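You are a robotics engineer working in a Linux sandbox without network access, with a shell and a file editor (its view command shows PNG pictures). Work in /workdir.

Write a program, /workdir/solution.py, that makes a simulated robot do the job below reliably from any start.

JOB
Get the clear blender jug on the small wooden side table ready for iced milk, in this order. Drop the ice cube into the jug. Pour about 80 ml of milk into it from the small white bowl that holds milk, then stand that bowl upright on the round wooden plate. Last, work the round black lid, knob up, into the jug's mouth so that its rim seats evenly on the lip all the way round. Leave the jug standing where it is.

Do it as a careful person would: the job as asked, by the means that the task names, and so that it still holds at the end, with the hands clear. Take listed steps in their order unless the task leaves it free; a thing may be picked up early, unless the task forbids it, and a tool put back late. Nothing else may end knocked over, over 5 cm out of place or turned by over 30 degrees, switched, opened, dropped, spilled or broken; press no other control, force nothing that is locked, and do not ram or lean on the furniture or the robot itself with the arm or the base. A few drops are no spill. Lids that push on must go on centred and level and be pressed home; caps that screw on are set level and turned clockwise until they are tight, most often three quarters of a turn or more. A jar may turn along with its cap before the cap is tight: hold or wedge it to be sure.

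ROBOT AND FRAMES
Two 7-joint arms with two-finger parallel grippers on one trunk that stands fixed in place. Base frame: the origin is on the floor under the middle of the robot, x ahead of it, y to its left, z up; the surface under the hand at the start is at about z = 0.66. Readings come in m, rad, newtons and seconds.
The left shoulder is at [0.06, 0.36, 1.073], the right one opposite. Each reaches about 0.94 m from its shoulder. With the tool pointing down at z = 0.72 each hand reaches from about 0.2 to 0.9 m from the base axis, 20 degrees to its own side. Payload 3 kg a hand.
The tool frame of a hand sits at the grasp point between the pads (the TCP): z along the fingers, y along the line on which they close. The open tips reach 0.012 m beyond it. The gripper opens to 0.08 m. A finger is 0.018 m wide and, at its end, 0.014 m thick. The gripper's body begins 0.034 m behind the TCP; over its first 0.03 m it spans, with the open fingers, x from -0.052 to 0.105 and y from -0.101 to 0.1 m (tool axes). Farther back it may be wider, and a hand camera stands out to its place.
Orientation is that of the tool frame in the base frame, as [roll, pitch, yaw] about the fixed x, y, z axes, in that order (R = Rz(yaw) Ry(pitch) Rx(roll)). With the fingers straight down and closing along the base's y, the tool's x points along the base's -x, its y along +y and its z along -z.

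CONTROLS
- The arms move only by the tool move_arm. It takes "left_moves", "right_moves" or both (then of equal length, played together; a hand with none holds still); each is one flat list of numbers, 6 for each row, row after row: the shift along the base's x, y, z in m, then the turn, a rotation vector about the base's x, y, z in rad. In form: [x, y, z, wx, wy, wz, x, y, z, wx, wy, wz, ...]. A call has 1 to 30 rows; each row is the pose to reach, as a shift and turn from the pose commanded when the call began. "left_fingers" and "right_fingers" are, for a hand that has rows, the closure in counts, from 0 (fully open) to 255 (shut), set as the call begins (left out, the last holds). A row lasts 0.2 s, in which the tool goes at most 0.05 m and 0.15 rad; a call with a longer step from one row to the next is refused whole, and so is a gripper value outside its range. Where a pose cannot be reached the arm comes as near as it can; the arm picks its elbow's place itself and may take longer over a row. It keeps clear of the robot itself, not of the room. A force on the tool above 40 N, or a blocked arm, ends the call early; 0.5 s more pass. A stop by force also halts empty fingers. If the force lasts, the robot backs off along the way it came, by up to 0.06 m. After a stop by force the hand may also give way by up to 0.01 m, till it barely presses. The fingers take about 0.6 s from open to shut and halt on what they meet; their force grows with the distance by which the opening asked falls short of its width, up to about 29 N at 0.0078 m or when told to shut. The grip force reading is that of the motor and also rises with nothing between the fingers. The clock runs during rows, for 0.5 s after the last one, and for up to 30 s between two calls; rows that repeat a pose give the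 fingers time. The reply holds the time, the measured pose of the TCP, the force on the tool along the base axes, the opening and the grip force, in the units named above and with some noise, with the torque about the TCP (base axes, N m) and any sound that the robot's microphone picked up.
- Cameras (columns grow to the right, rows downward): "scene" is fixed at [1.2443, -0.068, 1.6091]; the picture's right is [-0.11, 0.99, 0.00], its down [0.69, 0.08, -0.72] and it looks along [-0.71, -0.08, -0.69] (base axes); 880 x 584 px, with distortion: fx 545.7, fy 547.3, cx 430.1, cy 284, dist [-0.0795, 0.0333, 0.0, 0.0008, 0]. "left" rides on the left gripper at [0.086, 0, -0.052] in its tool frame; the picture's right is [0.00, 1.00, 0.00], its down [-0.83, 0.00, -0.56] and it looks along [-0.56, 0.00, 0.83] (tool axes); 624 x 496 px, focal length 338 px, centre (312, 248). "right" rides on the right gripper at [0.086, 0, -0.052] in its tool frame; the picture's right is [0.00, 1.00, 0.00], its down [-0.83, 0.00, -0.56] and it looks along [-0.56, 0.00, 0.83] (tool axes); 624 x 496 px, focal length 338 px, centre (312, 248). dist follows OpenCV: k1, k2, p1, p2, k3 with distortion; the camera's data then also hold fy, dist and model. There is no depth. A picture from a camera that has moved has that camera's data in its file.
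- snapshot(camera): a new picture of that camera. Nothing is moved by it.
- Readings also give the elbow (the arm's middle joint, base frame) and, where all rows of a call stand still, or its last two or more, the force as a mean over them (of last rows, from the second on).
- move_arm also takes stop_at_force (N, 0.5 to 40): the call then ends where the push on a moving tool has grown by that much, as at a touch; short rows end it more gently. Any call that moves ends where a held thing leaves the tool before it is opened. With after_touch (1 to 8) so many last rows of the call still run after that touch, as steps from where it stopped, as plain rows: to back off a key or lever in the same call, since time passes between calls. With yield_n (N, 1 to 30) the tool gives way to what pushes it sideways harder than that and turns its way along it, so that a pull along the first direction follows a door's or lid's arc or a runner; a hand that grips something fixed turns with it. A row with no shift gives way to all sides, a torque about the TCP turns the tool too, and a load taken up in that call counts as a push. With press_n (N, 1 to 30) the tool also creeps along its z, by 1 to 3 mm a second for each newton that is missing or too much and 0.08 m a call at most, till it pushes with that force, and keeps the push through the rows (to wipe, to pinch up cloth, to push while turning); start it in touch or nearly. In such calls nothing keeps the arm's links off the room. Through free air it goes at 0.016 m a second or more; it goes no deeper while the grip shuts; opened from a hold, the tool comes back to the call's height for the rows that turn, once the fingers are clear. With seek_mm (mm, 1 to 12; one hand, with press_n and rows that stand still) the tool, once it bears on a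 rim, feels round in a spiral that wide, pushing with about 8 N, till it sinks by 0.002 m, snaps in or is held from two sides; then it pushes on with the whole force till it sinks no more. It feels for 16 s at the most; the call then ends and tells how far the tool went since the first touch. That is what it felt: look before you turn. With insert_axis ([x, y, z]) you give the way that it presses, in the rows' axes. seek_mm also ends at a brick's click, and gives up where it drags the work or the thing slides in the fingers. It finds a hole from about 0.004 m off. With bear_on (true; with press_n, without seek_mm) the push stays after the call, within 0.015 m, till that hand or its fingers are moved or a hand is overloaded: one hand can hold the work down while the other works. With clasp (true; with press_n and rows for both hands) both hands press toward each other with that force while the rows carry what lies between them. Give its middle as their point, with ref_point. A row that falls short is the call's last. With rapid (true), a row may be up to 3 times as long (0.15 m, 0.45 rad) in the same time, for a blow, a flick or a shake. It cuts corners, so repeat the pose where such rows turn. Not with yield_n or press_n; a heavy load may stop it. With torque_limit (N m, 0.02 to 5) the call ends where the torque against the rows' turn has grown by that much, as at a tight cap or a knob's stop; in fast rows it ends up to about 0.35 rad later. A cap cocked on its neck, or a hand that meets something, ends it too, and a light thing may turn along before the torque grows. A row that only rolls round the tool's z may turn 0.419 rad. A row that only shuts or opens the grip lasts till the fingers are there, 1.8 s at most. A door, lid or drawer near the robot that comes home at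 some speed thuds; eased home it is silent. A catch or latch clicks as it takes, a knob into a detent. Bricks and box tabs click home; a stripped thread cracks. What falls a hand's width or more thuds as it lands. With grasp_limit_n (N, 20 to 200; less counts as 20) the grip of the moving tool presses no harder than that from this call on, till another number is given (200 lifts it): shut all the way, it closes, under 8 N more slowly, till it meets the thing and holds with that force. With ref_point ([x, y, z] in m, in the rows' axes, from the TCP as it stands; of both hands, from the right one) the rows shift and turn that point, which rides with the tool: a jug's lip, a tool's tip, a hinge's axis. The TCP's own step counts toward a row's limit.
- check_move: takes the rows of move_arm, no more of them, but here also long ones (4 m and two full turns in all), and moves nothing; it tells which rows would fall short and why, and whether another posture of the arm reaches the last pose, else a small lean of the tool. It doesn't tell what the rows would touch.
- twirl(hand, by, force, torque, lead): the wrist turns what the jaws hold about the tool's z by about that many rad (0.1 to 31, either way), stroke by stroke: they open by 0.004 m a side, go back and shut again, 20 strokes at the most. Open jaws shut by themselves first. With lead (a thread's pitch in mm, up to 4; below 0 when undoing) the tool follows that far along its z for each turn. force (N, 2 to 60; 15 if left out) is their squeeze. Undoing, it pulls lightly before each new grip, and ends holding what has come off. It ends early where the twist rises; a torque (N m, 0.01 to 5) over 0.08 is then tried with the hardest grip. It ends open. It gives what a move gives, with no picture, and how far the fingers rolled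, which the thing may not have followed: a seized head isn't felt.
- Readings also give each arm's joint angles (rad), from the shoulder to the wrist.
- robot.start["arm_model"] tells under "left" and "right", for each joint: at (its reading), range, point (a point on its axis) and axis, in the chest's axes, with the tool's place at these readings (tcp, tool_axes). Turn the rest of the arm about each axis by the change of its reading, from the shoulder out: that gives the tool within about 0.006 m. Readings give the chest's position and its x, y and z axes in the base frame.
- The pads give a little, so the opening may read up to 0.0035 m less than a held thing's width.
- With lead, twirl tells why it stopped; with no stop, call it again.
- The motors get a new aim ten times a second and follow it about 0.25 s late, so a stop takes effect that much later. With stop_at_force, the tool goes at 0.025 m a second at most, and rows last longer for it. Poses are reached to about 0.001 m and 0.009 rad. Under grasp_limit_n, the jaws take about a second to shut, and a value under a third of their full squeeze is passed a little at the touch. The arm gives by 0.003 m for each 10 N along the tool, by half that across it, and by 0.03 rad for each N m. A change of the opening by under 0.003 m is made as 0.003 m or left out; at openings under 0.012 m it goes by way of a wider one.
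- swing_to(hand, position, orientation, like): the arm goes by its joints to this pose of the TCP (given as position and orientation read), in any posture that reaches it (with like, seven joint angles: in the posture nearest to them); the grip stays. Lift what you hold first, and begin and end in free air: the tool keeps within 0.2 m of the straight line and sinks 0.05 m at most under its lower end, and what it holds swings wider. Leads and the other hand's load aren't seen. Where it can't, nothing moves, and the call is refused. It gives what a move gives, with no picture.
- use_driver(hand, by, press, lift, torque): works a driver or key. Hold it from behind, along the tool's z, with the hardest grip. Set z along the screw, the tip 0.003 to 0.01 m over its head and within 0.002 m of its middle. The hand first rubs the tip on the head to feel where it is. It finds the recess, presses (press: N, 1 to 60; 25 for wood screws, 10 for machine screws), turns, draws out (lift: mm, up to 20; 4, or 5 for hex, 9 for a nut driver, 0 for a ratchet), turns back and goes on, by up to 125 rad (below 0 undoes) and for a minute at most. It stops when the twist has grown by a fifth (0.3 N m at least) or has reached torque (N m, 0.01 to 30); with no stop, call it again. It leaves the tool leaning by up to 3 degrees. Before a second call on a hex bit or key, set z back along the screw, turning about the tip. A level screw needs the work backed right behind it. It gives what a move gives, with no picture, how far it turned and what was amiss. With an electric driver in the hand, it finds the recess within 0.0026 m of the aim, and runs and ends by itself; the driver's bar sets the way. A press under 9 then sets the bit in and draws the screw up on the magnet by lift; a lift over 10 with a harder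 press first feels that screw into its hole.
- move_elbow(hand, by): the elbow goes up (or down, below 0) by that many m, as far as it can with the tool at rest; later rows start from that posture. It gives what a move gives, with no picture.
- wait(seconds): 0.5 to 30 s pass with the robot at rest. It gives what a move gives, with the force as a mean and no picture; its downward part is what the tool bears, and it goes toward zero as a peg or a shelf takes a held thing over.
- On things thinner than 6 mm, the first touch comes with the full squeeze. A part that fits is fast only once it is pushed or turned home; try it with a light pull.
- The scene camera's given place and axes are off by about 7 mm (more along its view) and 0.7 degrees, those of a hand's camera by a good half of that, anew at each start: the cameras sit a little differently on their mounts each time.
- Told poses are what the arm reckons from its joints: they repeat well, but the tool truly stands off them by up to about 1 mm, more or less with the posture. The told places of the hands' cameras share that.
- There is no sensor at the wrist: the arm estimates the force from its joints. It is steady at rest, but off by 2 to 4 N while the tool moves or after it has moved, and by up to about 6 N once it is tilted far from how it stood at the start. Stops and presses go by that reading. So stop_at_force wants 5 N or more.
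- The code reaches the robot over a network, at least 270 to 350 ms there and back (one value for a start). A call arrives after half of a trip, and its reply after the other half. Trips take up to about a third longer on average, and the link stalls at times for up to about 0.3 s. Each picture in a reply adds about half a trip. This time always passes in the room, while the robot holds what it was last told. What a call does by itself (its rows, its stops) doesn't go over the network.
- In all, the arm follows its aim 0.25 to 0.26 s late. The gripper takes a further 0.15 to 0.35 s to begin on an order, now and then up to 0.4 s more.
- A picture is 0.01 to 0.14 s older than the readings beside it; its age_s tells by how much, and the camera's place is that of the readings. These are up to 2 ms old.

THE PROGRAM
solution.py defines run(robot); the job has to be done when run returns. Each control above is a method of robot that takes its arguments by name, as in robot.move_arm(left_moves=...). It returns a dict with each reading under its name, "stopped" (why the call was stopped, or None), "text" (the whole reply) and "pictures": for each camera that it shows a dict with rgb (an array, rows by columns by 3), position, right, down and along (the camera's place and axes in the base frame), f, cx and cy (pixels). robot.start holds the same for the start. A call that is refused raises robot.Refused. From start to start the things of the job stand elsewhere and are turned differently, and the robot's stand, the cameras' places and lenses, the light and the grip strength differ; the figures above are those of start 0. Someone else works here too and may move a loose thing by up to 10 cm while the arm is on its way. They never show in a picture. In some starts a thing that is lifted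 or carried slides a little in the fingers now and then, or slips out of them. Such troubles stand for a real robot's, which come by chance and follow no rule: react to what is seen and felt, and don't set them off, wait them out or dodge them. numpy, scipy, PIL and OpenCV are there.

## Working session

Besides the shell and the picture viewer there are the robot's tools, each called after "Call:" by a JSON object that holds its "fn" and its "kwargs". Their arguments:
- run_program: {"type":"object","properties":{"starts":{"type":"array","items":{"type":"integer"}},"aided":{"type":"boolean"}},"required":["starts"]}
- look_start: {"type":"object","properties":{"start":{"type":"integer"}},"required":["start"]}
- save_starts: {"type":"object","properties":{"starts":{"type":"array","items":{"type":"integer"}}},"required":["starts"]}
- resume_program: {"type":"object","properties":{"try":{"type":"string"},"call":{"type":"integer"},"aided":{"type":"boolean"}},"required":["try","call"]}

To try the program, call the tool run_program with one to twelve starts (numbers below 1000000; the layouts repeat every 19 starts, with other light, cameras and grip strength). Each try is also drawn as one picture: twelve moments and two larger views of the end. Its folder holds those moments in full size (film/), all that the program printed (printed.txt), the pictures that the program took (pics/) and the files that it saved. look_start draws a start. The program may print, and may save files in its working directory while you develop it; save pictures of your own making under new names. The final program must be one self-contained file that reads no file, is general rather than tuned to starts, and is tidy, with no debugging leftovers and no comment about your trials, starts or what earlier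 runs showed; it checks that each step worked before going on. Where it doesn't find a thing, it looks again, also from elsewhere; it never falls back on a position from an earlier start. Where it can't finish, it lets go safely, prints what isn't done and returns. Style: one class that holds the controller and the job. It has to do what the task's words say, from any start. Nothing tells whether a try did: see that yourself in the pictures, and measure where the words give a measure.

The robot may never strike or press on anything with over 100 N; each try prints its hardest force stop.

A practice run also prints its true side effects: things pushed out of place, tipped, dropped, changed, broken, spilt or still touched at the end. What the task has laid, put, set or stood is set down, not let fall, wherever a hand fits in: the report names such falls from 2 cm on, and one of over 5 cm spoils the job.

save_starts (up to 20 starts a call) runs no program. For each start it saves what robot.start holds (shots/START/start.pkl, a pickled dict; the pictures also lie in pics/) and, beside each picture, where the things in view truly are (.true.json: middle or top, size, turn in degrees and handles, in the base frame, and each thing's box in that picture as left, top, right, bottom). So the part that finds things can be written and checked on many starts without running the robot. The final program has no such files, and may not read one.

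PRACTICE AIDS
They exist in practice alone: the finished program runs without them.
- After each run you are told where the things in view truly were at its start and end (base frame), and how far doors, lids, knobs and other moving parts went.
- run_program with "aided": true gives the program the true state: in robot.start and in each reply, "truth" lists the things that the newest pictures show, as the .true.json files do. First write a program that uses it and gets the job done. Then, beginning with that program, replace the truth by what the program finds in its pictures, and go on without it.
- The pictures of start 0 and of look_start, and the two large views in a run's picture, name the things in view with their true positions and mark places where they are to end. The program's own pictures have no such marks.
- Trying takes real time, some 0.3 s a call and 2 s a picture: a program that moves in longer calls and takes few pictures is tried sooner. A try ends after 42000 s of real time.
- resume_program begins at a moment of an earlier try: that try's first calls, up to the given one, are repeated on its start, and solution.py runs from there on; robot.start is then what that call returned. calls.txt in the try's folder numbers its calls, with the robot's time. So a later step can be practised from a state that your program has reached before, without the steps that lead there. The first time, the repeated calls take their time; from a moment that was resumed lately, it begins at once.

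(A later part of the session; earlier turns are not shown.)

View /workdir/v/a.png

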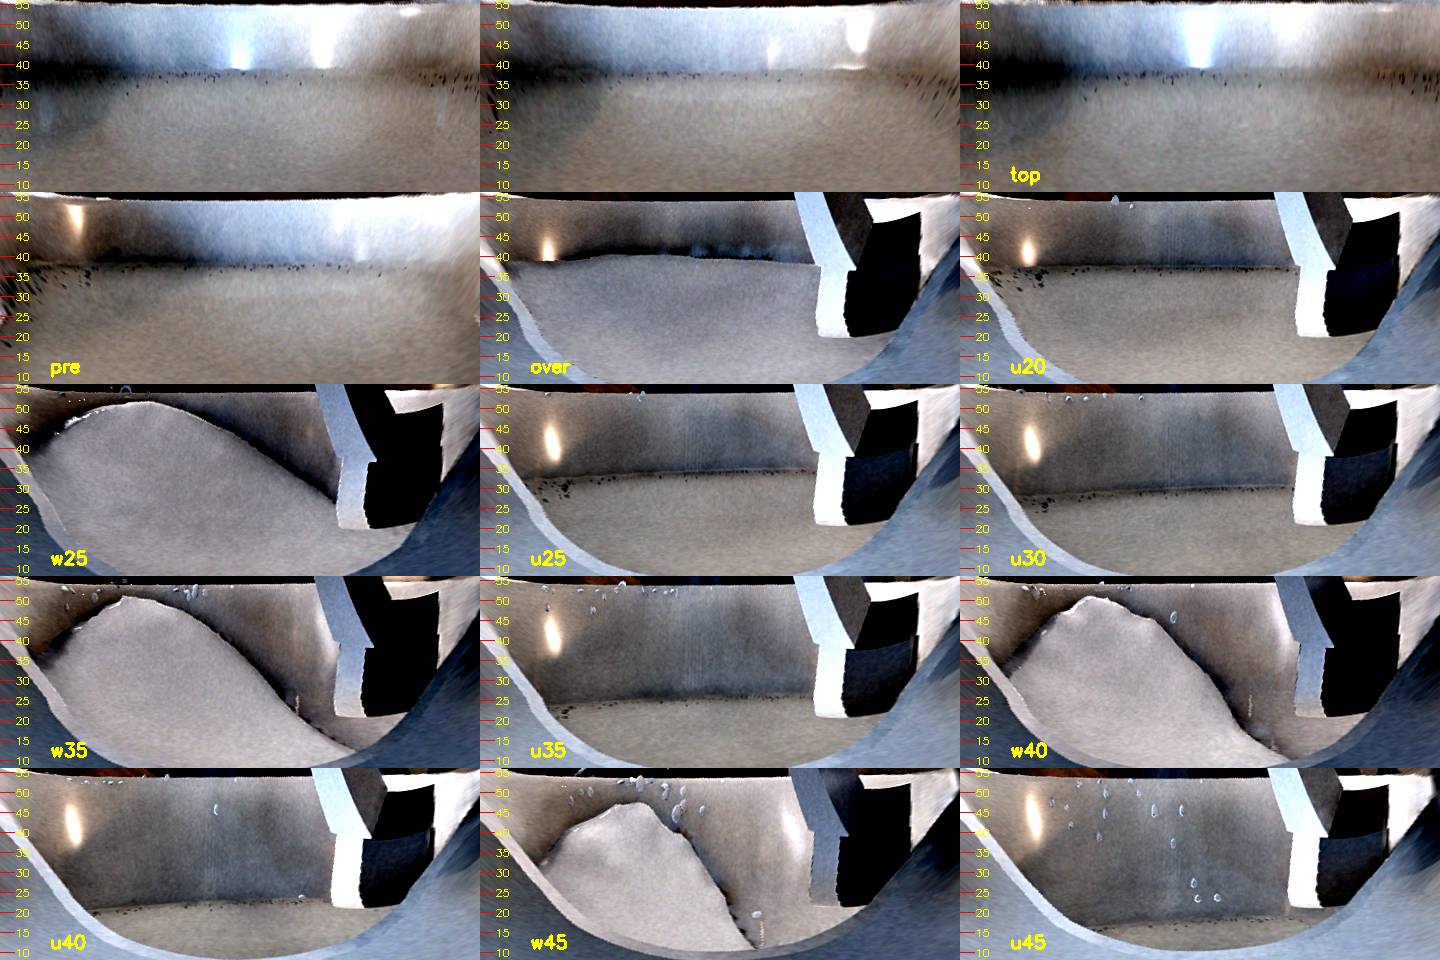

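```bash
cd /workdir/dev; python3 - <<'EOF'
import pickle,numpy as np
from scipy.spatial.transform import Rotation as R
for f in ['009_start0','009_start1','010_start12']:
  L=pickle.load(open(f'../runs/{f}/log.pkl','rb'))
  for c in('left','right'):
    A=[]
    for p in L:
        if p['cam']!=c: continue
        r=p['read']; T=R.from_euler('xyz',r[c+'_orientation']).as_matrix()
        A.append(np.r_[T.T@(p['position']-r[c+'_position']),T.T@p['along'],(T.T@p['right'])[0]]*1000)
    print(f,c,np.mean(A,0).round(1),np.std(A,0).round(2),p['f'],L[0]['f'],L[0].keys()-{'rgb','truth','read'} if f[-1]=='2' else '')
EOF
```

```text
009_start0 left [ 8.600e+01  6.000e-01 -5.170e+01 -5.635e+02 -1.000e-01  8.261e+02
 -5.000e-01] [0.26 0.16 0.24 0.6  1.06 0.45 0.95] 545.7 337.9 
009_start0 right [ 8.570e+01  6.000e-01 -5.150e+01 -5.623e+02  5.000e-01  8.269e+02
  6.000e-01] [0.09 0.3  0.24 1.24 0.72 0.85 1.48] 545.7 337.9 
009_start1 left [ 8.620e+01  4.000e-01 -5.170e+01 -5.625e+02 -1.000e-01  8.268e+02
  3.000e-01] [0.29 0.25 0.27 0.55 0.74 0.35 0.84] 515.8 337.9 
009_start1 right [ 8.600e+01  1.000e+00 -5.170e+01 -5.626e+02 -6.000e-01  8.267e+02
 -4.000e-01] [0.18 0.28 0.16 0.64 0.56 0.45 1.89] 515.8 337.9 
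010_start12 left [ 8.630e+01  3.000e-01 -5.180e+01 -5.624e+02  4.000e-01  8.268e+02
  1.700e+00] [0.13 0.24 0.22 0.24 0.49 0.19 1.29] 628.4 337.9 {'tag', 'right', 'age_s', 'down', 'cx', 'cam', 'position', 'along', 'cy', 'f'}
010_start12 right [ 8.590e+01  6.000e-01 -5.160e+01 -5.625e+02  1.000e-01  8.269e+02
  5.000e-01] [0.32 0.3  0.24 1.02 0.79 0.68 2.23] 628.4 337.9 {'tag', 'right', 'age_s', 'down', 'cx', 'cam', 'position', 'along', 'cy', 'f'}
```

```bash
cd /workdir && ls -la . dev runs && cat dev/p0_head.py && cat dev/p1_see.py
```

```text
.:
total 36
drwxr-xr-x  8 agent agent 4096 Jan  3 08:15 .
drwxr-xr-x 22 root  root  4096 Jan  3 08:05 ..
drwxr-xr-x  2 agent agent 4096 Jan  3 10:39 dev
drwxr-xr-x  2 agent agent 4096 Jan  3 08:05 pics
drwxr-xr-x 33 agent agent 4096 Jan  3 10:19 runs
drwxr-xr-x 21 agent agent 4096 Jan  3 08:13 shots
-rw-r--r--  1 agent agent   25 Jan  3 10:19 solution.py
drwxr-xr-x  3 agent agent 4096 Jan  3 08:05 start0
drwxr-xr-x  2 agent agent 4096 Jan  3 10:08 v

dev:
total 2276
drwxr-xr-x 2 agent agent    4096 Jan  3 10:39 .
drwxr-xr-x 8 agent agent    4096 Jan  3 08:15 ..
-rw-r--r-- 1 agent agent    2513 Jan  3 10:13 base.py
-rw-r--r-- 1 agent agent 2226525 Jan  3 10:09 cal.pkl
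-rw-r--r-- 1 agent agent    1057 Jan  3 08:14 e1.py
-rw-r--r-- 1 agent agent    1167 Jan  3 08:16 e2.py
-rw-r--r-- 1 agent agent    2056 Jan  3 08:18 e3.py
-rw-r--r-- 1 agent agent    1375 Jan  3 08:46 e4.py
-rw-r--r-- 1 agent agent    1111 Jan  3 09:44 e5.py
-rw-r--r-- 1 agent agent    1262 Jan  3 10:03 e6.py
-rw-r--r-- 1 agent agent    1294 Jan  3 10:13 e7.py
-rw-r--r-- 1 agent agent    1365 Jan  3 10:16 e7b.py
-rw-r--r-- 1 agent agent    1283 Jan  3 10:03 iktest.py
-rw-r--r-- 1 agent agent     877 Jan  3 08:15 mont.py
-rw-r--r-- 1 agent agent     394 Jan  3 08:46 mp.py
-rw-r--r-- 1 agent agent    1190 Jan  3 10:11 p0_head.py
-rw-r--r-- 1 agent agent   11599 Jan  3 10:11 p1_see.py
-rw-r--r-- 1 agent agent    6260 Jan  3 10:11 p2_see.py
-rw-r--r-- 1 agent agent    1032 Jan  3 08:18 prof.py
-rw-r--r-- 1 agent agent     971 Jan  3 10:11 t_all.py
-rw-r--r-- 1 agent agent    1333 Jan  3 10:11 t_cal.py
-rw-r--r-- 1 agent agent    2533 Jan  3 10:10 t_dims.py
-rw-r--r-- 1 agent agent    1801 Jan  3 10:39 t_milk.py

runs:
total 132
drwxr-xr-x 33 agent agent 4096 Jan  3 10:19 .
drwxr-xr-x  8 agent agent 4096 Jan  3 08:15 ..
drwxr-xr-x  4 agent agent 4096 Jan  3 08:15 002_start0
drwxr-xr-x  4 agent agent 4096 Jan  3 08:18 003_start0
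drwxr-xr-x  4 agent agent 4096 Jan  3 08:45 004_start0
drwxr-xr-x  4 agent agent 4096 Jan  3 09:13 005_start0
drwxr-xr-x  3 agent agent 4096 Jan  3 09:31 006_start0
drwxr-xr-x  3 agent agent 4096 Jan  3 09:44 007_start0
drwxr-xr-x  4 agent agent 4096 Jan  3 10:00 008_start0
drwxr-xr-x  4 agent agent 4096 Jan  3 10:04 009_start0
drwxr-xr-x  4 agent agent 4096 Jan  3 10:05 009_start1
drwxr-xr-x  4 agent agent 4096 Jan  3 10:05 009_start2
drwxr-xr-x  4 agent agent 4096 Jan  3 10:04 009_start3
drwxr-xr-x  4 agent agent 4096 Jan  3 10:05 009_start4
drwxr-xr-x  4 agent agent 4096 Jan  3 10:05 009_start5
drwxr-xr-x  4 agent agent 4096 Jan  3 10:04 009_start6
drwxr-xr-x  4 agent agent 4096 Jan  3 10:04 009_start7
drwxr-xr-x  4 agent agent 4096 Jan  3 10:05 009_start8
drwxr-xr-x  4 agent agent 4096 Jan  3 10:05 009_start9
drwxr-xr-x  4 agent agent 4096 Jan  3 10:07 010_start10
drwxr-xr-x  4 agent agent 4096 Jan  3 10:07 010_start11
drwxr-xr-x  4 agent agent 4096 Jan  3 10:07 010_start12
drwxr-xr-x  4 agent agent 4096 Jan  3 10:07 010_start13
drwxr-xr-x  4 agent agent 4096 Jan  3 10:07 010_start14
drwxr-xr-x  4 agent agent 4096 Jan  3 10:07 010_start15
drwxr-xr-x  4 agent agent 4096 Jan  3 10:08 010_start16
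drwxr-xr-x  4 agent agent 4096 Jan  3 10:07 010_start17
drwxr-xr-x  4 agent agent 4096 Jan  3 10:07 010_start18
drwxr-xr-x  4 agent agent 4096 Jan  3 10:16 011_start0
drwxr-xr-x  4 agent agent 4096 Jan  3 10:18 012_start0
drwxr-xr-x  4 agent agent 4096 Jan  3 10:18 012_start1
drwxr-xr-x  4 agent agent 4096 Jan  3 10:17 012_start4
drwxr-xr-x  3 agent agent 4096 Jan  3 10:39 013_start0
"""Get a blender jug ready for iced milk: ice in, 80 ml of milk in, bowl onto the plate, lid on."""
import cv2
import numpy as np
from scipy import ndimage
from scipy.optimize import least_squares, minimize
from scipy.spatial.transform import Rotation


class IcedMilk:
    """Finds the things with the cameras, plans the arms' paths and does the job."""

    HANDS = ("left", "right")
    SIDE = {"left": 1.0, "right": -1.0}
    OTHER = {"left": "right", "right": "left"}
    UP = np.array([0.0, 0.0, 1.0])

    # Round things as outlines, each a stack of (radius, height above the foot) in m.
    OUTLINES = {
        "plate": [[(0.1103, 0.0173)]],
        "lid": [[(0.0722, 0.023), (0.072, 0.017)]],
        "bowl": [[(0.0523, 0.0527), (0.0413, 0.0243), (0.0214, 0.0)]],
        "jug": [[(0.0292, 0.0272)], [(0.068, 0.2062)]],
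    }
    KNOB = (0.023, 0.036)
    HANDLE = ((0.085, 0.078), (0.105, 0.09), (0.11, 0.11), (0.11, 0.135), (0.11, 0.16), (0.1, 0.172), (0.082, 0.176))
    ICE = np.array([0.030, 0.030, 0.028])

    # The map of the work area: its corner, cell size and number of cells along x and y.
    MAP_CORNER, CELL, MAP_SHAPE = np.array([0.14, -0.70]), 0.002, (480, 700)

    # ------------------------------------------------------------------ geometry

    @staticmethod
    def turn(vector):
        return cv2.Rodrigues(np.asarray(vector, float))[0]

    @staticmethod
    def turn_of(matrix):
        return cv2.Rodrigues(matrix)[0].ravel()

    @staticmethod
    def heading(angle):
        return np.stack([np.cos(angle), np.sin(angle), np.zeros_like(angle)], -1)

    # ------------------------------------------------------------------ pictures

    def make_view(self, camera, picture):
        """A picture with its log colours and a mask of what the hand itself does not hide."""
        view = dict(picture, camera=camera)
        view["log"] = np.log(cv2.GaussianBlur(picture["rgb"].astype(np.float32), (0, 0), 0.8) + 10)
        view["root"] = np.exp(view["log"] / 2) / 5
        height, width = picture["rgb"].shape[:2]
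        clear = np.zeros((height, width), np.uint8)
        clear[3:-3, 3:-3] = 1
        if camera != "scene":
            finger = np.array([(0, 425), (85, 312), (215, 312), (215, 450), (150, 496), (0, 496)])
            cv2.fillPoly(clear, [finger, finger * (-1, 1) + (width, 0)], 0)
            clear[-25:] = 0
        view["clear"] = clear.astype(np.float32)
        return view

    def camera_pose(self, view):
        """Place and axes of the camera, corrected by how it truly sits on its mount."""
        mount = self.mounts[view["camera"]]
        axes = np.array([view["right"], view["down"], view["along"]]).T
        return view["position"] + axes @ mount[:3], axes @ self.turn(mount[3:])

    def project(self, view, points):
        place, axes = self.camera_pose(view)
        local = (points - place) @ axes
        flat = np.clip(local[..., :2] / np.maximum(local[..., 2:], 1e-3), -3, 3)
        if view.get("dist") is not None:
            k1, k2, p1, p2, k3 = view["dist"][:5]
            x, y = flat[..., 0], flat[..., 1]
            r2 = np.minimum(x * x + y * y, 2.0)
            gain = 1 + r2 * (k1 + r2 * (k2 + r2 * k3))
            flat = np.stack([x * gain + 2 * p1 * x * y + p2 * (r2 + 2 * x * x),
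                             y * gain + 2 * p2 * x * y + p1 * (r2 + 2 * y * y)], -1)
        return flat * (view["f"], view.get("fy", view["f"])) + (view["cx"] - 0.5, view["cy"] - 0.5)

    @staticmethod
    def sample(image, pixels):
        grid = pixels.astype(np.float32).reshape(-1, pixels.shape[-2], 2)
        return cv2.remap(image, grid, None, cv2.INTER_LINEAR).reshape(pixels.shape[:-1] + image.shape[2:])

    def map_pixels(self, view, height):
        """Where each cell of the map, at this height above the table, lies in the picture."""
        cells = np.moveaxis(np.indices(self.MAP_SHAPE)[:, ::4, ::4] + 1.5, 0, -1)
        points = np.dstack([self.MAP_CORNER + cells * self.CELL, np.full(cells.shape[:2], self.top + height)])
        return cv2.resize(self.project(view, points).astype(np.float32), self.MAP_SHAPE[::-1])

    def map_peak(self, score):
        cell = np.unravel_index(np.argmax(score), score.shape)
        return np.append(self.MAP_CORNER + np.array(cell) * self.CELL, self.top), score[cell]

    def map_distance(self, place):
        x, y = np.ogrid[:self.MAP_SHAPE[0], :self.MAP_SHAPE[1]]
        return np.hypot(self.MAP_CORNER[0] + x * self.CELL - place[0], self.MAP_CORNER[1] + y * self.CELL - place[1])

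    def tones(self, view):
        """How far each pixel is table wood, pale, yellowish or black, judged against the table's colour."""
        if "tones" not in view:
            log = view["log"]
            pixels = self.map_pixels(view, 0)[::6, ::6]
            seen = self.sample(log, pixels)[(self.sample(view["clear"], pixels) > 0.5) & self.table[::6, ::6]]
            seen = seen if len(seen) > 50 else log[::8, ::8].reshape(-1, 3)
            redness = (seen[:, 0] - seen[:, 1]) * (seen[:, 1] - seen[:, 2] > -0.1)
            red, green, blue = np.moveaxis(log - np.median(seen[redness >= np.percentile(redness, 75)], 0), -1, 0)
            view["tones"] = {
                "wood": np.clip((red - blue + 0.4) / 0.15, 0, 1) * np.clip((0.6 - green) / 0.2, 0, 1),
                "pale": np.clip((blue - 0.35) / 0.5, 0, 1) * np.clip((blue - red - 0.15) / 0.2, 0, 1),
                "yellow": np.clip((red - blue + 0.4) / 0.15, 0, 1) * np.clip((green - red - 0.08) / 0.08, 0, 1),
                "black": np.clip((-0.1 - red) / 0.4, 0, 1) * np.clip((blue - red - 0.2) / 0.2, 0, 1),
            }
        return view["tones"]

    # ------------------------------------------------------------------ round things

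    def ring_map(self, view, radius, height):
        """For each cell: how well the picture's edges follow a level ring round it, and how much of it shows."""
        pixels = self.map_pixels(view, height)
        flat = cv2.GaussianBlur(self.sample(view["log"], pixels), (0, 0), 0.7)
        clear = cv2.erode(np.floor(self.sample(view["clear"], pixels)), np.ones((5, 5)))
        gx, gy = cv2.Sobel(flat, -1, 0, 1) / 8, cv2.Sobel(flat, -1, 1, 0) / 8
        xx, yy, xy = (gx * gx).mean(2), (gy * gy).mean(2), (gx * gy).mean(2)
        weight = clear / (xx + yy + 0.025 ** 2)
        size = int(radius / self.CELL) + 3
        x, y = np.mgrid[-size:size + 1, -size:size + 1]
        ring = np.exp(-(np.hypot(x, y) - radius / self.CELL) ** 2)
        ring, twice = ring / ring.sum(), 2 * np.arctan2(y, x)
        layers = (((xx - yy) * weight, np.cos(twice)), (2 * xy * weight, np.sin(twice)), (clear, 1))
        along, across, shown = (cv2.filter2D(a, -1, ring * b, borderType=cv2.BORDER_CONSTANT) for a, b in layers)
        return (along + across) / np.maximum(shown, 0.6), shown

    def round_map(self, view, name):
        """For each cell: how much it looks as if this round thing stood there, and how much of it would show."""
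        rings = [outline[0] for outline in self.OUTLINES[name]]
        maps = [self.ring_map(view, *ring) for ring in rings]
        score, shown = np.mean(maps, 0)
        if name == "lid":
            score = 0.7 * score + 0.3 * self.ring_map(view, *self.KNOB)[0]
        if name == "bowl":
            pale = self.sample(self.tones(view)["pale"], self.map_pixels(view, rings[0][1]))
            score = score * np.minimum(1, cv2.blur(pale, (37, 37)) / 0.8) ** 2
        return score, shown

    def outline(self, view, rings, foot, axes):
        """Points of a stack of rings that form its outline in the picture, with their pixels and normals."""
        around = self.heading(np.linspace(0, 2 * np.pi, 120, endpoint=False))
        points = np.array([radius * around + height * self.UP for radius, height in rings])
        pixels = self.project(view, foot + points @ axes.T)
        normals = (np.roll(pixels, 1, 1) - np.roll(pixels, -1, 1))[..., ::-1] * (1, -1)
        normals /= np.linalg.norm(normals, axis=-1, keepdims=True) + 1e-9
        normals *= np.sign(((pixels - pixels.mean(1, keepdims=True)) * normals).sum(-1, keepdims=True))
        pick = np.argmax((pixels * normals[0]).sum(-1), 0), np.arange(len(around))
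        return points[pick], pixels[pick], normals[pick]

    def edges(self, view, outlines, foot, axes, reach):
        """The strongest edge within reach pixels of each outline point: model points, pixels, normals."""
        points, pixels, normals = map(np.vstack, zip(*(self.outline(view, o, foot, axes) for o in outlines)))
        steps = np.arange(-reach - 1, reach + 1.1, 0.25)
        lines = pixels[:, None] + steps[:, None] * normals[:, None]
        sideways = normals[:, None, ::-1] * (1, -1)
        profile = sum(self.sample(view["root"], lines + shift * sideways) for shift in (-1.5, 0, 1.5)) / 3
        slope = np.linalg.norm(profile[:, 8:] - profile[:, :-8], axis=-1)
        best = np.argmax(slope * np.exp(-0.5 * (steps[4:-4] / reach) ** 2), 1)
        good = (self.sample(view["clear"], lines).min(1) > 0.99) & (slope.max(1) > 0.05)
        good &= (best > 0) & (best < slope.shape[1] - 1)
        return points[good], (pixels + steps[best + 4, None] * normals)[good], normals[good]

    def fit(self, view, outlines, pose_of, spread, reaches=(6, 3, 2)):
        """Fit outlines to the picture's edges.

        pose_of turns parameters (zero at first, likely within spread) into a foot and axes.
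        Returns the parameters, the share of the outline that lies on an edge, and those edges.
        """
        def misses(scaled):
            foot, axes = pose_of(scaled * spread)
            return ((self.project(view, foot + points @ axes.T) - pixels) * normals).sum(1)

        spread = np.array(spread)
        found = np.zeros(len(spread))
        for reach in reaches:
            points, pixels, normals = self.edges(view, outlines, *pose_of(found * spread), reach)
            found = least_squares(lambda v: np.append(misses(v), 0.3 * v), found,
                                  loss="cauchy", f_scale=reach / 4, max_nfev=20).x
        near = np.abs(misses(found)) < 1.2
        return found * spread, near.sum() / (120 * len(outlines)), (points[near], pixels[near], normals[near])

    def fit_standing(self, view, name, foot):
        """Refine where a round thing stands: its foot, the share of its outline that fits, and the edges."""
        place, _ = self.camera_pose(view)
        ray = (foot - place) / (foot - place)[2]
        shift, share, edges = self.fit(
            view, self.OUTLINES[name], lambda v: (foot + (v[0], v[1], 0) + v[2] * ray, np.eye(3)), [0.01, 0.01, 0.003])
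        return foot + (shift[0], shift[1], 0), share, edges

    def find_round(self, views, name):
        """Search the whole table for a round thing; returns its sightings as (view, foot, edges)."""
        maps = [self.round_map(view, name) for view in views]
        agreed = sum(cv2.dilate(score, np.ones((13, 13))) * shown for score, shown in maps)
        agreed = cv2.blur(agreed / (sum(shown for _, shown in maps) + 0.7), (7, 7)) * self.table
        rough, _ = self.map_peak(agreed)
        sightings = []
        for view, (score, _) in zip(views, maps):
            foot, strength = self.map_peak(score * (self.map_distance(rough) < 0.035))
            if strength > 0.3:
                foot, share, edges = self.fit_standing(view, name, foot)
                if share > 0.45:
                    sightings.append((view, foot, edges))
        return sightings

    def calibrate(self, sightings):
        """Solve for the cameras' mounts, the table's height and the things' places from all sightings."""
        cameras, names = list(self.mounts), list(sightings)
        start = np.array([np.median([foot[:2] for _, foot, _ in sightings[name]], 0) for name in names])
        spread = np.array([[0.003] * 3 + [0.006] * 3] * len(cameras))
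        spread[cameras.index("scene")] *= 2.5

        def misses(values):
            self.mounts.update(zip(cameras, values[:spread.size].reshape(-1, 6) * spread))
            self.top = self.TABLE_Z + self.TOPS * values[spread.size]
            result = [0.6 * values[:spread.size + 1]]
            for name, xy in zip(names, start + 0.005 * values[spread.size + 1:].reshape(-1, 2)):
                self.things[name] = np.append(xy, self.top)
                for view, _, (points, pixels, normals) in sightings[name]:
                    result.append(0.5 * ((self.project(view, self.things[name] + points) - pixels) * normals).sum(1))
            return np.concatenate(result)

        values = np.zeros(spread.size + 1 + start.size)
        for loss in ("soft_l1", "cauchy"):
            values = least_squares(misses, values, loss=loss, max_nfev=20).x
        return misses(values)
```

```bash
cd /workdir && cat dev/p2_see.py && cat dev/base.py && cat dev/iktest.py
```

```text
    # ------------------------------------------------------------------ table, gourd, handle, ice

    def tone_map(self, views, tone, height):
        """The mean of a tone over the views that show each cell, at this height above the table."""
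        total, count = 0, 0.2
        for view in views:
            pixels = self.map_pixels(view, height)
            clear = self.sample(view["clear"], pixels)
            total, count = total + clear * self.sample(self.tones(view)[tone], pixels), count + clear
        return total / count

    def find_table(self, views):
        """The cells of the map that the table top covers."""
        wood = (self.tone_map(views, "wood", 0) > 0.6).astype(np.uint8)
        count, labels, stats, _ = cv2.connectedComponentsWithStats(
            cv2.morphologyEx(wood, cv2.MORPH_OPEN, np.ones((9, 9))))
        if count < 2:
            return np.ones(self.MAP_SHAPE, bool)
        main = labels == 1 + np.argmax(stats[1:, cv2.CC_STAT_AREA])
        linked, _ = ndimage.label(self.tone_map(views, "wood", 0) > 0.25)
        top = (labels > 0) & (linked == np.median(linked[main]))
        corners = cv2.boxPoints(cv2.minAreaRect(cv2.findNonZero(top.astype(np.uint8))))
        return cv2.fillConvexPoly(np.zeros_like(wood), np.round(corners).astype(np.int32), 1) > 0

    def find_gourd(self, views):
        """Where the tall yellowish gourd stands, or None."""
        score = 0
        for radius, height in ((0.08, 0.06), (0.07, 0.09), (0.04, 0.155)):
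            disc = cv2.getStructuringElement(cv2.MORPH_ELLIPSE, (int(radius / self.CELL) * 2 + 1,) * 2)
            score = score + cv2.filter2D(self.tone_map(views, "yellow", height) ** 2, -1, disc / disc.sum()) / 3
        foot, strength = self.map_peak(score * self.table * (self.map_distance(self.things["plate"]) > 0.14))
        self.dbg = strength
        return foot if strength > 0.15 else None

    def find_handle(self, views):
        """The direction in which the jug's black handle points."""
        angles = np.radians(np.arange(0, 360, 2.0))
        points = self.things["jug"] + np.array([r * self.heading(angles) + z * self.UP for r, z in self.HANDLE])
        beside = 0.02 * self.heading(angles + np.pi / 2)
        score = 0
        for view in views:
            on, left, right = (self.project(view, points + shift * beside) for shift in (0, -1, 1))
            black = self.tones(view)["black"]
            contrast = self.sample(black, on) - (self.sample(black, left) + self.sample(black, right)) / 2
            score = score + (contrast * self.sample(view["clear"], on)).mean(0)
        self.dbg = score
        return angles[np.argmax(ndimage.gaussian_filter1d(score, 1.5, mode="wrap"))]

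    def ice_map(self, view):
        """For each cell: how much it looks like a small pale thing on a darker ground, and whether it shows."""
        pixels = self.map_pixels(view, self.ICE[2] / 2)
        blue = self.sample(view["log"][..., 2], pixels)
        core = cv2.blur(cv2.erode(blue, np.ones((5, 5))), (7, 7))
        smooth = cv2.blur(blue, (5, 5))
        around = np.round(self.heading(np.arange(12) * np.pi / 6)[:, :2] * 0.036 / self.CELL).astype(int)
        ground = np.sort([np.roll(smooth, shift, (0, 1)) for shift in around], 0)[8]
        pale = cv2.blur(self.sample(self.tones(view)["pale"], pixels), (11, 11))
        return np.clip((core - ground) / 0.8, 0, 1) * pale, self.sample(view["clear"], pixels)

    def fit_ice(self, views, foot):
        """Match the cube's outline near foot; returns its foot, its turn and how well it matches."""
        corners = (np.indices((2, 2, 2)).reshape(3, -1).T - (0.5, 0.5, 0)) * self.ICE * 0.96
        patches = []
        for view in views:
            pixels = self.project(view, foot + 2.2 * corners - (0, 0, 0.6 * self.ICE[2]))
            low, high = pixels.min(0), pixels.max(0)
            grid = np.dstack(np.meshgrid(*np.linspace(low, high, 48).T))
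            patches.append((view, grid, (self.sample(self.tones(view)["pale"], grid) - 0.5)
                            * self.sample(view["clear"], grid), (high - low).mean() / 48))

        def match(x, y, angle):
            points = foot + (x, y, 0) + corners @ self.turn(angle * self.UP).T
            total = area = 0
            for view, grid, pale, soft in patches:
                hull = cv2.convexHull(self.project(view, points).astype(np.float32))[:, 0]
                normals = (np.roll(hull, -1, 0) - hull)[:, ::-1] * (-1, 1)
                normals /= np.linalg.norm(normals, axis=1, keepdims=True) + 1e-9
                inside = np.clip((grid @ normals.T - (hull * normals).sum(1)).min(-1) / (2 * soft) + 0.5, 0, 1)
                total, area = total + (inside * pale).sum(), area + inside.sum()
            return total, 2 * total / (area + 1e-6)

        angle = max(np.radians(np.arange(0, 90, 10)), key=lambda a: match(0, 0, a)[0])
        simplex = (0, 0, angle) + np.vstack([np.zeros(3), np.diag([0.004, 0.004, 0.3])])
        x, y, angle = minimize(lambda v: -match(*v)[0], simplex[0], method="Nelder-Mead",
                               options={"initial_simplex": simplex, "maxfev": 90}).x
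        return foot + (x, y, 0), angle, match(x, y, angle)[1]

    def find_ice(self, views):
        """Search the table for the ice cube; returns its foot and turn, or None."""
        maps = [self.ice_map(view) for view in views]
        score = sum(s * shown for s, shown in maps) / (sum(shown for _, shown in maps) + 0.15 * len(views))
        for name, radius in (("jug", 0.058), ("bowl", 0.045), ("lid", 0.075), ("gourd", 0.07), ("plate", 0.0)):
            if name in self.things:
                score = score * (self.map_distance(self.things[name]) >= radius)
        foot, strength = self.map_peak(cv2.GaussianBlur(score, (0, 0), 2) * self.table)
        self.dbg = (strength,)
        if strength < 0.3:
            return None
        near = self.map_distance(foot) < 0.005
        plain = [view for view, (s, shown) in zip(views, maps) if (s * shown)[near].max() > 0.9 * strength]
        foot, angle, match = self.fit_ice(plain, foot)
        self.dbg = (strength, match, (score * self.table)[self.map_distance(foot) > 0.03].max())
        return (foot, angle) if match > 0.4 else None

import numpy as np, pickle, time
from scipy.spatial.transform import Rotation as Rot
CAM_P=np.array([0.086,0,-0.052])
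CAM_R=np.array([[0,1,0],[-0.8268,0,-0.5625],[-0.5625,0,0.8268]]).T
DOWN=np.diag([-1.,1,-1])
def rz(a): return Rot.from_rotvec([0,0,a]).as_matrix()
def rv(v): return Rot.from_rotvec(v).as_matrix()
class X:
    def __init__(s,robot):
        s.r=robot; s.last=robot.start; s.log=[]; s.truth={}
        s.note(robot.start)
    def note(s,rep):
        if 'left_position' in rep: s.last=rep
        t=rep.get('truth')
        if t:
            for th in (t['things'] if isinstance(t,dict) else t): s.truth[th['name']]=th
        return rep
    def pose(s,h):
        return np.array(s.last[h+'_position']),Rot.from_euler('xyz',s.last[h+'_orientation']).as_matrix()
    def rows(s,h,poses,fingers=None,**kw):
        p0,R0=s.pose(h); fl=[]
        for p,R in poses: fl+=list(map(float,p-p0))+list(map(float,Rot.from_matrix(R@R0.T).as_rotvec()))
        a={h+'_moves':fl}
        if fingers is not None: a[h+'_fingers']=fingers
        rep=s.note(s.r.move_arm(**a,**kw))
        if rep['stopped']: print('STOP',rep['stopped'])
        return rep
    def go(s,h,p,R=None,v=0.04,w=0.13,fingers=None,**kw):
        p=np.array(p,float)
        while True:
            p0,R0=s.pose(h)
            if R is None: R=R0
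            d=Rot.from_matrix(R@R0.T).as_rotvec()
            n=max(1,int(np.ceil(max(np.linalg.norm(p-p0)/v,np.linalg.norm(d)/w))))
            ps=[(p0+(p-p0)*k/n,rv(d*k/n)@R0) for k in range(1,n+1)]
            rep=s.rows(h,ps[:30],fingers,**kw)
            if n<=30 or rep['stopped']: break
        p1,R1=s.pose(h)
        if np.linalg.norm(p1-p)>0.004: print('go',h,p.round(3),'err',(p1-p).round(4),Rot.from_matrix(R1@R.T).as_rotvec().round(3),'F',rep[h+'_contact_force'],'q',rep[h+'_joint angles'],'t',rep['clock'])
        return rep
    def snap(s,c,tag=''):
        rep=s.note(s.r.snapshot(camera=c))
        pic=dict(rep['pictures'][c]); pic['cam']=c; pic['tag']=tag; pic['truth']=dict(s.truth)
        pic['read']={k:v for k,v in s.last.items() if k not in('pictures','truth')}
        s.log.append(pic); return rep
    def save(s): pickle.dump(s.log,open('log.pkl','wb'))
    def view(s,h,target,dist,az,el):
        a=np.array([np.cos(az)*np.cos(el),np.sin(az)*np.cos(el),-np.sin(el)])
        r=np.array([-np.sin(az),np.cos(az),0]); d=np.cross(a,r)
        R=np.array([r,d,a]).T@CAM_R.T
        R=Rot.from_matrix(R).as_matrix()
        return np.array(target)-dist*a-R@CAM_P,R
import pickle,numpy as np,re,cv2
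from scipy.spatial.transform import Rotation as Rot
S=pickle.load(open('../shots/0/start.pkl','rb'))
def fk(h,q):
    m=S['arm_model'][h]; R=np.eye(3); t=np.array(S['chest position']); P=[];A=[]
    for a,p,dq in zip(np.array(m['axis']),np.array(m['point']),q-np.array(m['at'])):
        a=a/np.linalg.norm(a); P.append(R@p+t); A.append(R@a)
        Q=cv2.Rodrigues(a*dq)[0]; t=t+R@(p-Q@p); R=R@Q
    return R@m['tcp']+t,R@np.array(m['tool_axes']).T,np.array(P),np.array(A)
for run in ('002','003','004'):
  q={h:np.array(S[h+'_joint angles']) for h in('left','right')}
  for l in open(f'../runs/{run}_start0/printed.txt'):
    if not l.startswith('go'): continue
    h=l.split()[1]; q1=np.array(eval(re.search(r'q (\[.*?\])',l).group(1)))
    p0,R0,_,_=fk(h,q[h]); p1,R1,_,_=fk(h,q1); d=Rot.from_matrix(R1@R0.T).as_rotvec(); c=q[h].copy()
    for k in np.linspace(0,1,21)[1:]:
        pt=p0+(p1-p0)*k; Rt=Rot.from_rotvec(d*k).as_matrix()@R0
        for _ in range(3):
            p,R,P,A=fk(h,c); e=np.r_[pt-p,Rot.from_matrix(Rt@R.T).as_rotvec()]; J=np.vstack([np.cross(A,p-P).T,A.T])
            c+=J.T@np.linalg.solve(J@J.T+1e-5*np.eye(6),e)
    print(h,'moved',np.abs(q1-q[h]).max().round(2),'miss',np.abs(c-q1).max().round(2),end='; '); q[h]=q1
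```

```bash
cd /workdir && cat dev/t_all.py dev/t_cal.py dev/t_milk.py dev/t_dims.py dev/mp.py dev/mont.py
```

```text
from t_cal import *
from mont import mont
ims=[]
for s in range(19):
    L=pickle.load(open(glob.glob(f'../runs/0[01][90]_start{s}/log.pkl')[0],'rb')); T=L[-1]['truth']
    J=new(); t=time.time(); V=[J.make_view(p['cam'],p) for p in L[:6]]
    J.table=J.find_table(V)
    S={n:J.find_round(V,n) for n in J.OUTLINES}
    r=J.calibrate({n:v for n,v in S.items() if v})
    J.table=J.find_table(V); ij=np.argwhere(J.table); 
    g=J.find_gourd(V); gs=J.dbg
    if g is not None: J.things['gourd']=g
    h=(np.degrees(J.find_handle(V))-T['blender jug']['yaw']+180)%360-180; hs=J.dbg; k=np.argmax(hs); h2=np.roll(hs,-k)[10:-10].max()
    J.things['ice'],a=J.find_ice(V); a=(np.degrees(a)-T['ice cube']['yaw']+45)%90-45
    print(s,' '.join('%.1f'%(1000*np.linalg.norm(J.things[n][:2]-true(T,n))) if NM[n] in T else '-' for n in J.things),'top %.4f'%J.top,'tab',np.ptp(ij,axis=0)*2,'g %.2f h %d %.1f/%.1f ice %d'%(gs,h,hs.max(),h2,a),np.round(J.dbg,2),'%.1fs'%(time.time()-t))
import pickle,glob,sys,time,numpy as np
exec(open('p0_head.py').read()+open('p1_see.py').read()+open('p2_see.py').read())
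NM={'plate':'wooden plate','lid':'blender lid','bowl':'wine bowl','jug':'blender jug','ice':'ice cube','gourd':'bottle gourd'}
def true(T,n):
    t=T[NM[n]]; c=np.array(t['centre'][:2])
    if n=='jug': a=np.radians(t['yaw']); c=c-0.025*np.array([np.cos(a),np.sin(a)])
    return c
def new():
    J=IcedMilk.__new__(IcedMilk); J.top=J.TABLE_Z=0.66; J.TOPS=0.003; J.mounts={c:np.zeros(6) for c in('left','right','scene')}; J.things={}; J.table=np.ones(J.MAP_SHAPE,bool); return J
if __name__=='__main__':
  out={}
  for s in range(19):
    L=pickle.load(open(glob.glob(f'../runs/0[01][90]_start{s}/log.pkl')[0],'rb')); T=L[-1]['truth']
    J=new(); t=time.time(); V=[J.make_view(p['cam'],p) for p in L[:6]]
    S={n:J.find_round(V,n) for n in J.OUTLINES}; t1=time.time()
    r=J.calibrate({n:v for n,v in S.items() if v})
    print(s,[len(v) for v in S.values()],' '.join(str(((J.things[n][:2]-true(T,n))*1000).round(1)) for n in J.things),'top %.4f rms %.2f t %.1f %.1f'%(J.top,2*r[19:].std(),t1-t,time.time()-t1))
    out[s]=(J.mounts,J.things,J.top,{n:[({k:v[k] for k in('camera','position','right','down','along','f','cx','cy')},f,e) for v,f,e in S[n]] for n in S},T)
  pickle.dump(out,open('cal.pkl','wb'))
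from t_cal import *
from mont import mont
D=pickle.load(open('cal.pkl','rb'))
L0=pickle.load(open('../runs/009_start0/log.pkl','rb'))
J=new(); V=[J.make_view(p['cam'],p) for p in L0[:7]]; J.table=J.find_table(V); J.TOPS=1e-4
J.calibrate({n:J.find_round(V,n) for n in J.OUTLINES}); print(J.mounts['left'].round(4))
L=pickle.load(open('../runs/005_start0/log.pkl','rb')); L2=pickle.load(open('../runs/002_start0/log.pkl','rb'))
def tool(p): r=p['read']; return np.array(r['left_position']),Rotation.from_euler('xyz',r['left_orientation']).as_matrix()
p0,R0=tool(L[2]); rel=(R0.T@(np.array([0.709,0.147,0.66])-p0),R0.T)
ims=[]
for k,p in enumerate([L2[1],L2[2]]+L[:19]):
    v=J.make_view('left',p); tp,tR=tool(p)
    foot,ax=(np.array([0.709,0.147,0.66]),np.eye(3)) if k<4 else (tp+tR@rel[0],tR@rel[1])
    c=foot+ax[:,2]*0.04
    def po(x): T=J.turn(ax@[x[3],x[4],0]); return c+x[:3]+T@(foot-c),T@ax
    x,sh,e=J.fit(v,J.OUTLINES['bowl'],po,[0.005]*3+[0.1]*2,(16,8,4,2)); foot,ax=po(x)
    if k>=4: rel=(tR.T@(foot-tp),tR.T@ax)
    cam,_=J.camera_pose(v); a0=np.arctan2(*((foot-cam)@ax)[1::-1])
    z=np.arange(0.056,0.008,-0.00025); r=np.interp(z,[0.008,0.0255,0.0527,0.056],[0.020,0.0389,0.0493,0.0506])
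    P=r[:,None,None]*J.heading(a0+np.radians(np.arange(-120,120,0.5)))+z[:,None,None]*J.UP
    im=J.sample(v['rgb'],J.project(v,foot+P@ax.T)).astype('f'); m=np.median(im); im=np.clip((im-m)*2.5+128,0,255).astype('u1')
    for zz in range(10,56,5): y=int((56-zz)*4); cv2.line(im,(0,y),(14,y),(255,0,0)); cv2.putText(im,str(zz),(15,y+4),0,0.35,(255,255,0))
    cv2.putText(im,p['tag'],(50,180),0,0.6,(255,255,0),2)
    print(p['tag'],round(sh,2),foot.round(4),np.degrees(ax[:2,2]).round(1))
    if p['tag'] not in('shut','lift','w15','u15','w20','w30'): ims.append(im)
mont(ims,'../v/a.png',3,480)
from t_cal import *
D=pickle.load(open('cal.pkl','rb'))
rings=[(n,r) for n,o in IcedMilk.OUTLINES.items() for oo in o for r in oo]
J=new()
def res(s,g,m,split=False):
    mounts,things,top,S,T=D[s]; J.mounts['left']=m[:6]; J.mounts['right']=m[6:12]; out=[m[:12]/0.005*0.5,m[12:]/0.0005]; per={}
    for i,n in enumerate(S):
        for v,f,(P,px,N) in S[n]:
            if np.linalg.norm(f[:2]-true(T,n))>0.02: continue
            r=np.hypot(P[:,0],P[:,1]); Q=P.copy(); ks=[]
            for k,(nn,(rr,zz)) in enumerate(rings):
                sel=(nn==n)&(abs(r-rr)<1e-6)&(abs(P[:,2]-zz)<1e-6); ks.append(sel)
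                Q[sel,:2]*=1+g[2*k]/rr; Q[sel,2]+=g[2*k+1]
            e=((J.project(v,np.r_[true(T,n)+m[12+2*i:14+2*i],0.66]+Q)-px)*N).sum(1); out.append(e)
            for k,sel in enumerate(ks): per.setdefault(k,[]).extend(e[sel])
    return per if split else np.concatenate(out)
g=np.zeros(2*len(rings)); M={s:np.r_[D[s][0]['left'],D[s][0]['right'],np.zeros(8)] for s in D}
for it in range(12):
    H=np.eye(len(g))/0.002**2; b=-g/0.002**2; keep={}
    for s in D:
        x=np.r_[g,M[s]]; f=lambda x:res(s,x[:len(g)],x[len(g):]); r=f(x)
        Jm=np.array([(f(x+1e-6*e)-r)/1e-6 for e in np.eye(len(x))]).T; w=1/(1+(r/0.7)**2); w[:20]=1
        A=Jm.T@(Jm*w[:,None]); bb=-Jm.T@(w*r); n=len(g); Ai=np.linalg.inv(A[n:,n:])
        H+=A[:n,:n]-A[:n,n:]@Ai@A[n:,:n]; b+=bb[:n]-A[:n,n:]@Ai@bb[n:]; keep[s]=(Ai,A[n:,:n],bb[n:])
    dg=np.linalg.solve(H,b); g+=dg
    for s in D: M[s]+=keep[s][0]@(keep[s][2]-keep[s][1]@dg)
for k,(n,r) in enumerate(rings):
    e=np.concatenate([res(s,g,M[s],True)[k] for s in D]); print(n,r,(np.array(r)+g[2*k:2*k+2]).round(4),len(e),np.median(abs(e)).round(2) if len(e) else '')
print(np.array(list(M.values())).std(0).round(4)); print(np.array(list(M.values())).mean(0).round(4))
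for n,rr in (('lid',0.0712),('jug',0.0665),('jug',0.028),('bowl',0.0515),('plate',0.1095)):
    A=[];E=[]
    for s in D:
        mounts,things,top,S,T=D[s]; m=M[s]; J.mounts['left']=m[:6]; J.mounts['right']=m[6:12]; i=list(S).index(n)
        for v,f,(P,px,N) in S[n]:
            sel=abs(np.hypot(P[:,0],P[:,1])-rr)<1e-6; c=np.r_[true(T,n)+m[12+2*i:14+2*i],0.66]
            e=((px-J.project(v,c+P))*N).sum(1); k=((J.project(v,c+P*[1+0.001/rr,1+0.001/rr,1])-J.project(v,c+P))*N).sum(1)
            A+=list((np.degrees(np.arctan2(P[sel,1],P[sel,0]))-T[NM[n]]['yaw']+11.25)%360); E+=list((e/k)[sel])
    A=np.array(A);E=np.array(E); print(n,rr,[float(np.median(E[A//22.5==k]).round(1)) for k in range(16)])
import sys,cv2,glob
sys.path.insert(0,'/workdir/dev')
from mont import mont
ims=[]
for n in sys.argv[2].split(','):
    f=glob.glob(f'{sys.argv[1]}/pics/{int(n):03d}_*.png')[0]
    im=cv2.imread(f)[:,:,::-1].copy(); cv2.putText(im,n,(5,22),0,0.7,(255,255,0),2); ims.append(im)
mont(ims,'/workdir/v/a.png',int(sys.argv[3]) if len(sys.argv)>3 else 3,int(sys.argv[4]) if len(sys.argv)>4 else 624)
import sys,pickle,cv2,numpy as np
def mont(ims,out,cols=3,w=624):
    ims=[cv2.resize(i,(w,int(w*i.shape[0]/i.shape[1])),interpolation=cv2.INTER_AREA if w<i.shape[1] else cv2.INTER_CUBIC) for i in ims]
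    h=max(i.shape[0] for i in ims); ims=[np.pad(i,((0,h-i.shape[0]),(0,0),(0,0))) for i in ims]
    while len(ims)%cols: ims.append(ims[0]*0)
    cv2.imwrite(out,np.vstack([np.hstack(ims[i:i+cols]) for i in range(0,len(ims),cols)])[:,:,::-1])
if __name__=='__main__':
    L=pickle.load(open(sys.argv[1]+'/log.pkl','rb'))
    idx=eval(sys.argv[2]) if len(sys.argv)>2 else range(len(L))
    ims=[]
    for i in idx:
        im=np.ascontiguousarray(L[i]['rgb']).copy(); cv2.putText(im,f"{i} {L[i].get('tag','')}",(5,22),0,0.7,(255,255,0),2); ims.append(im)
    mont(ims,'/workdir/v/a.png',int(sys.argv[3]) if len(sys.argv)>3 else 3,int(sys.argv[4]) if len(sys.argv)>4 else 624)
```

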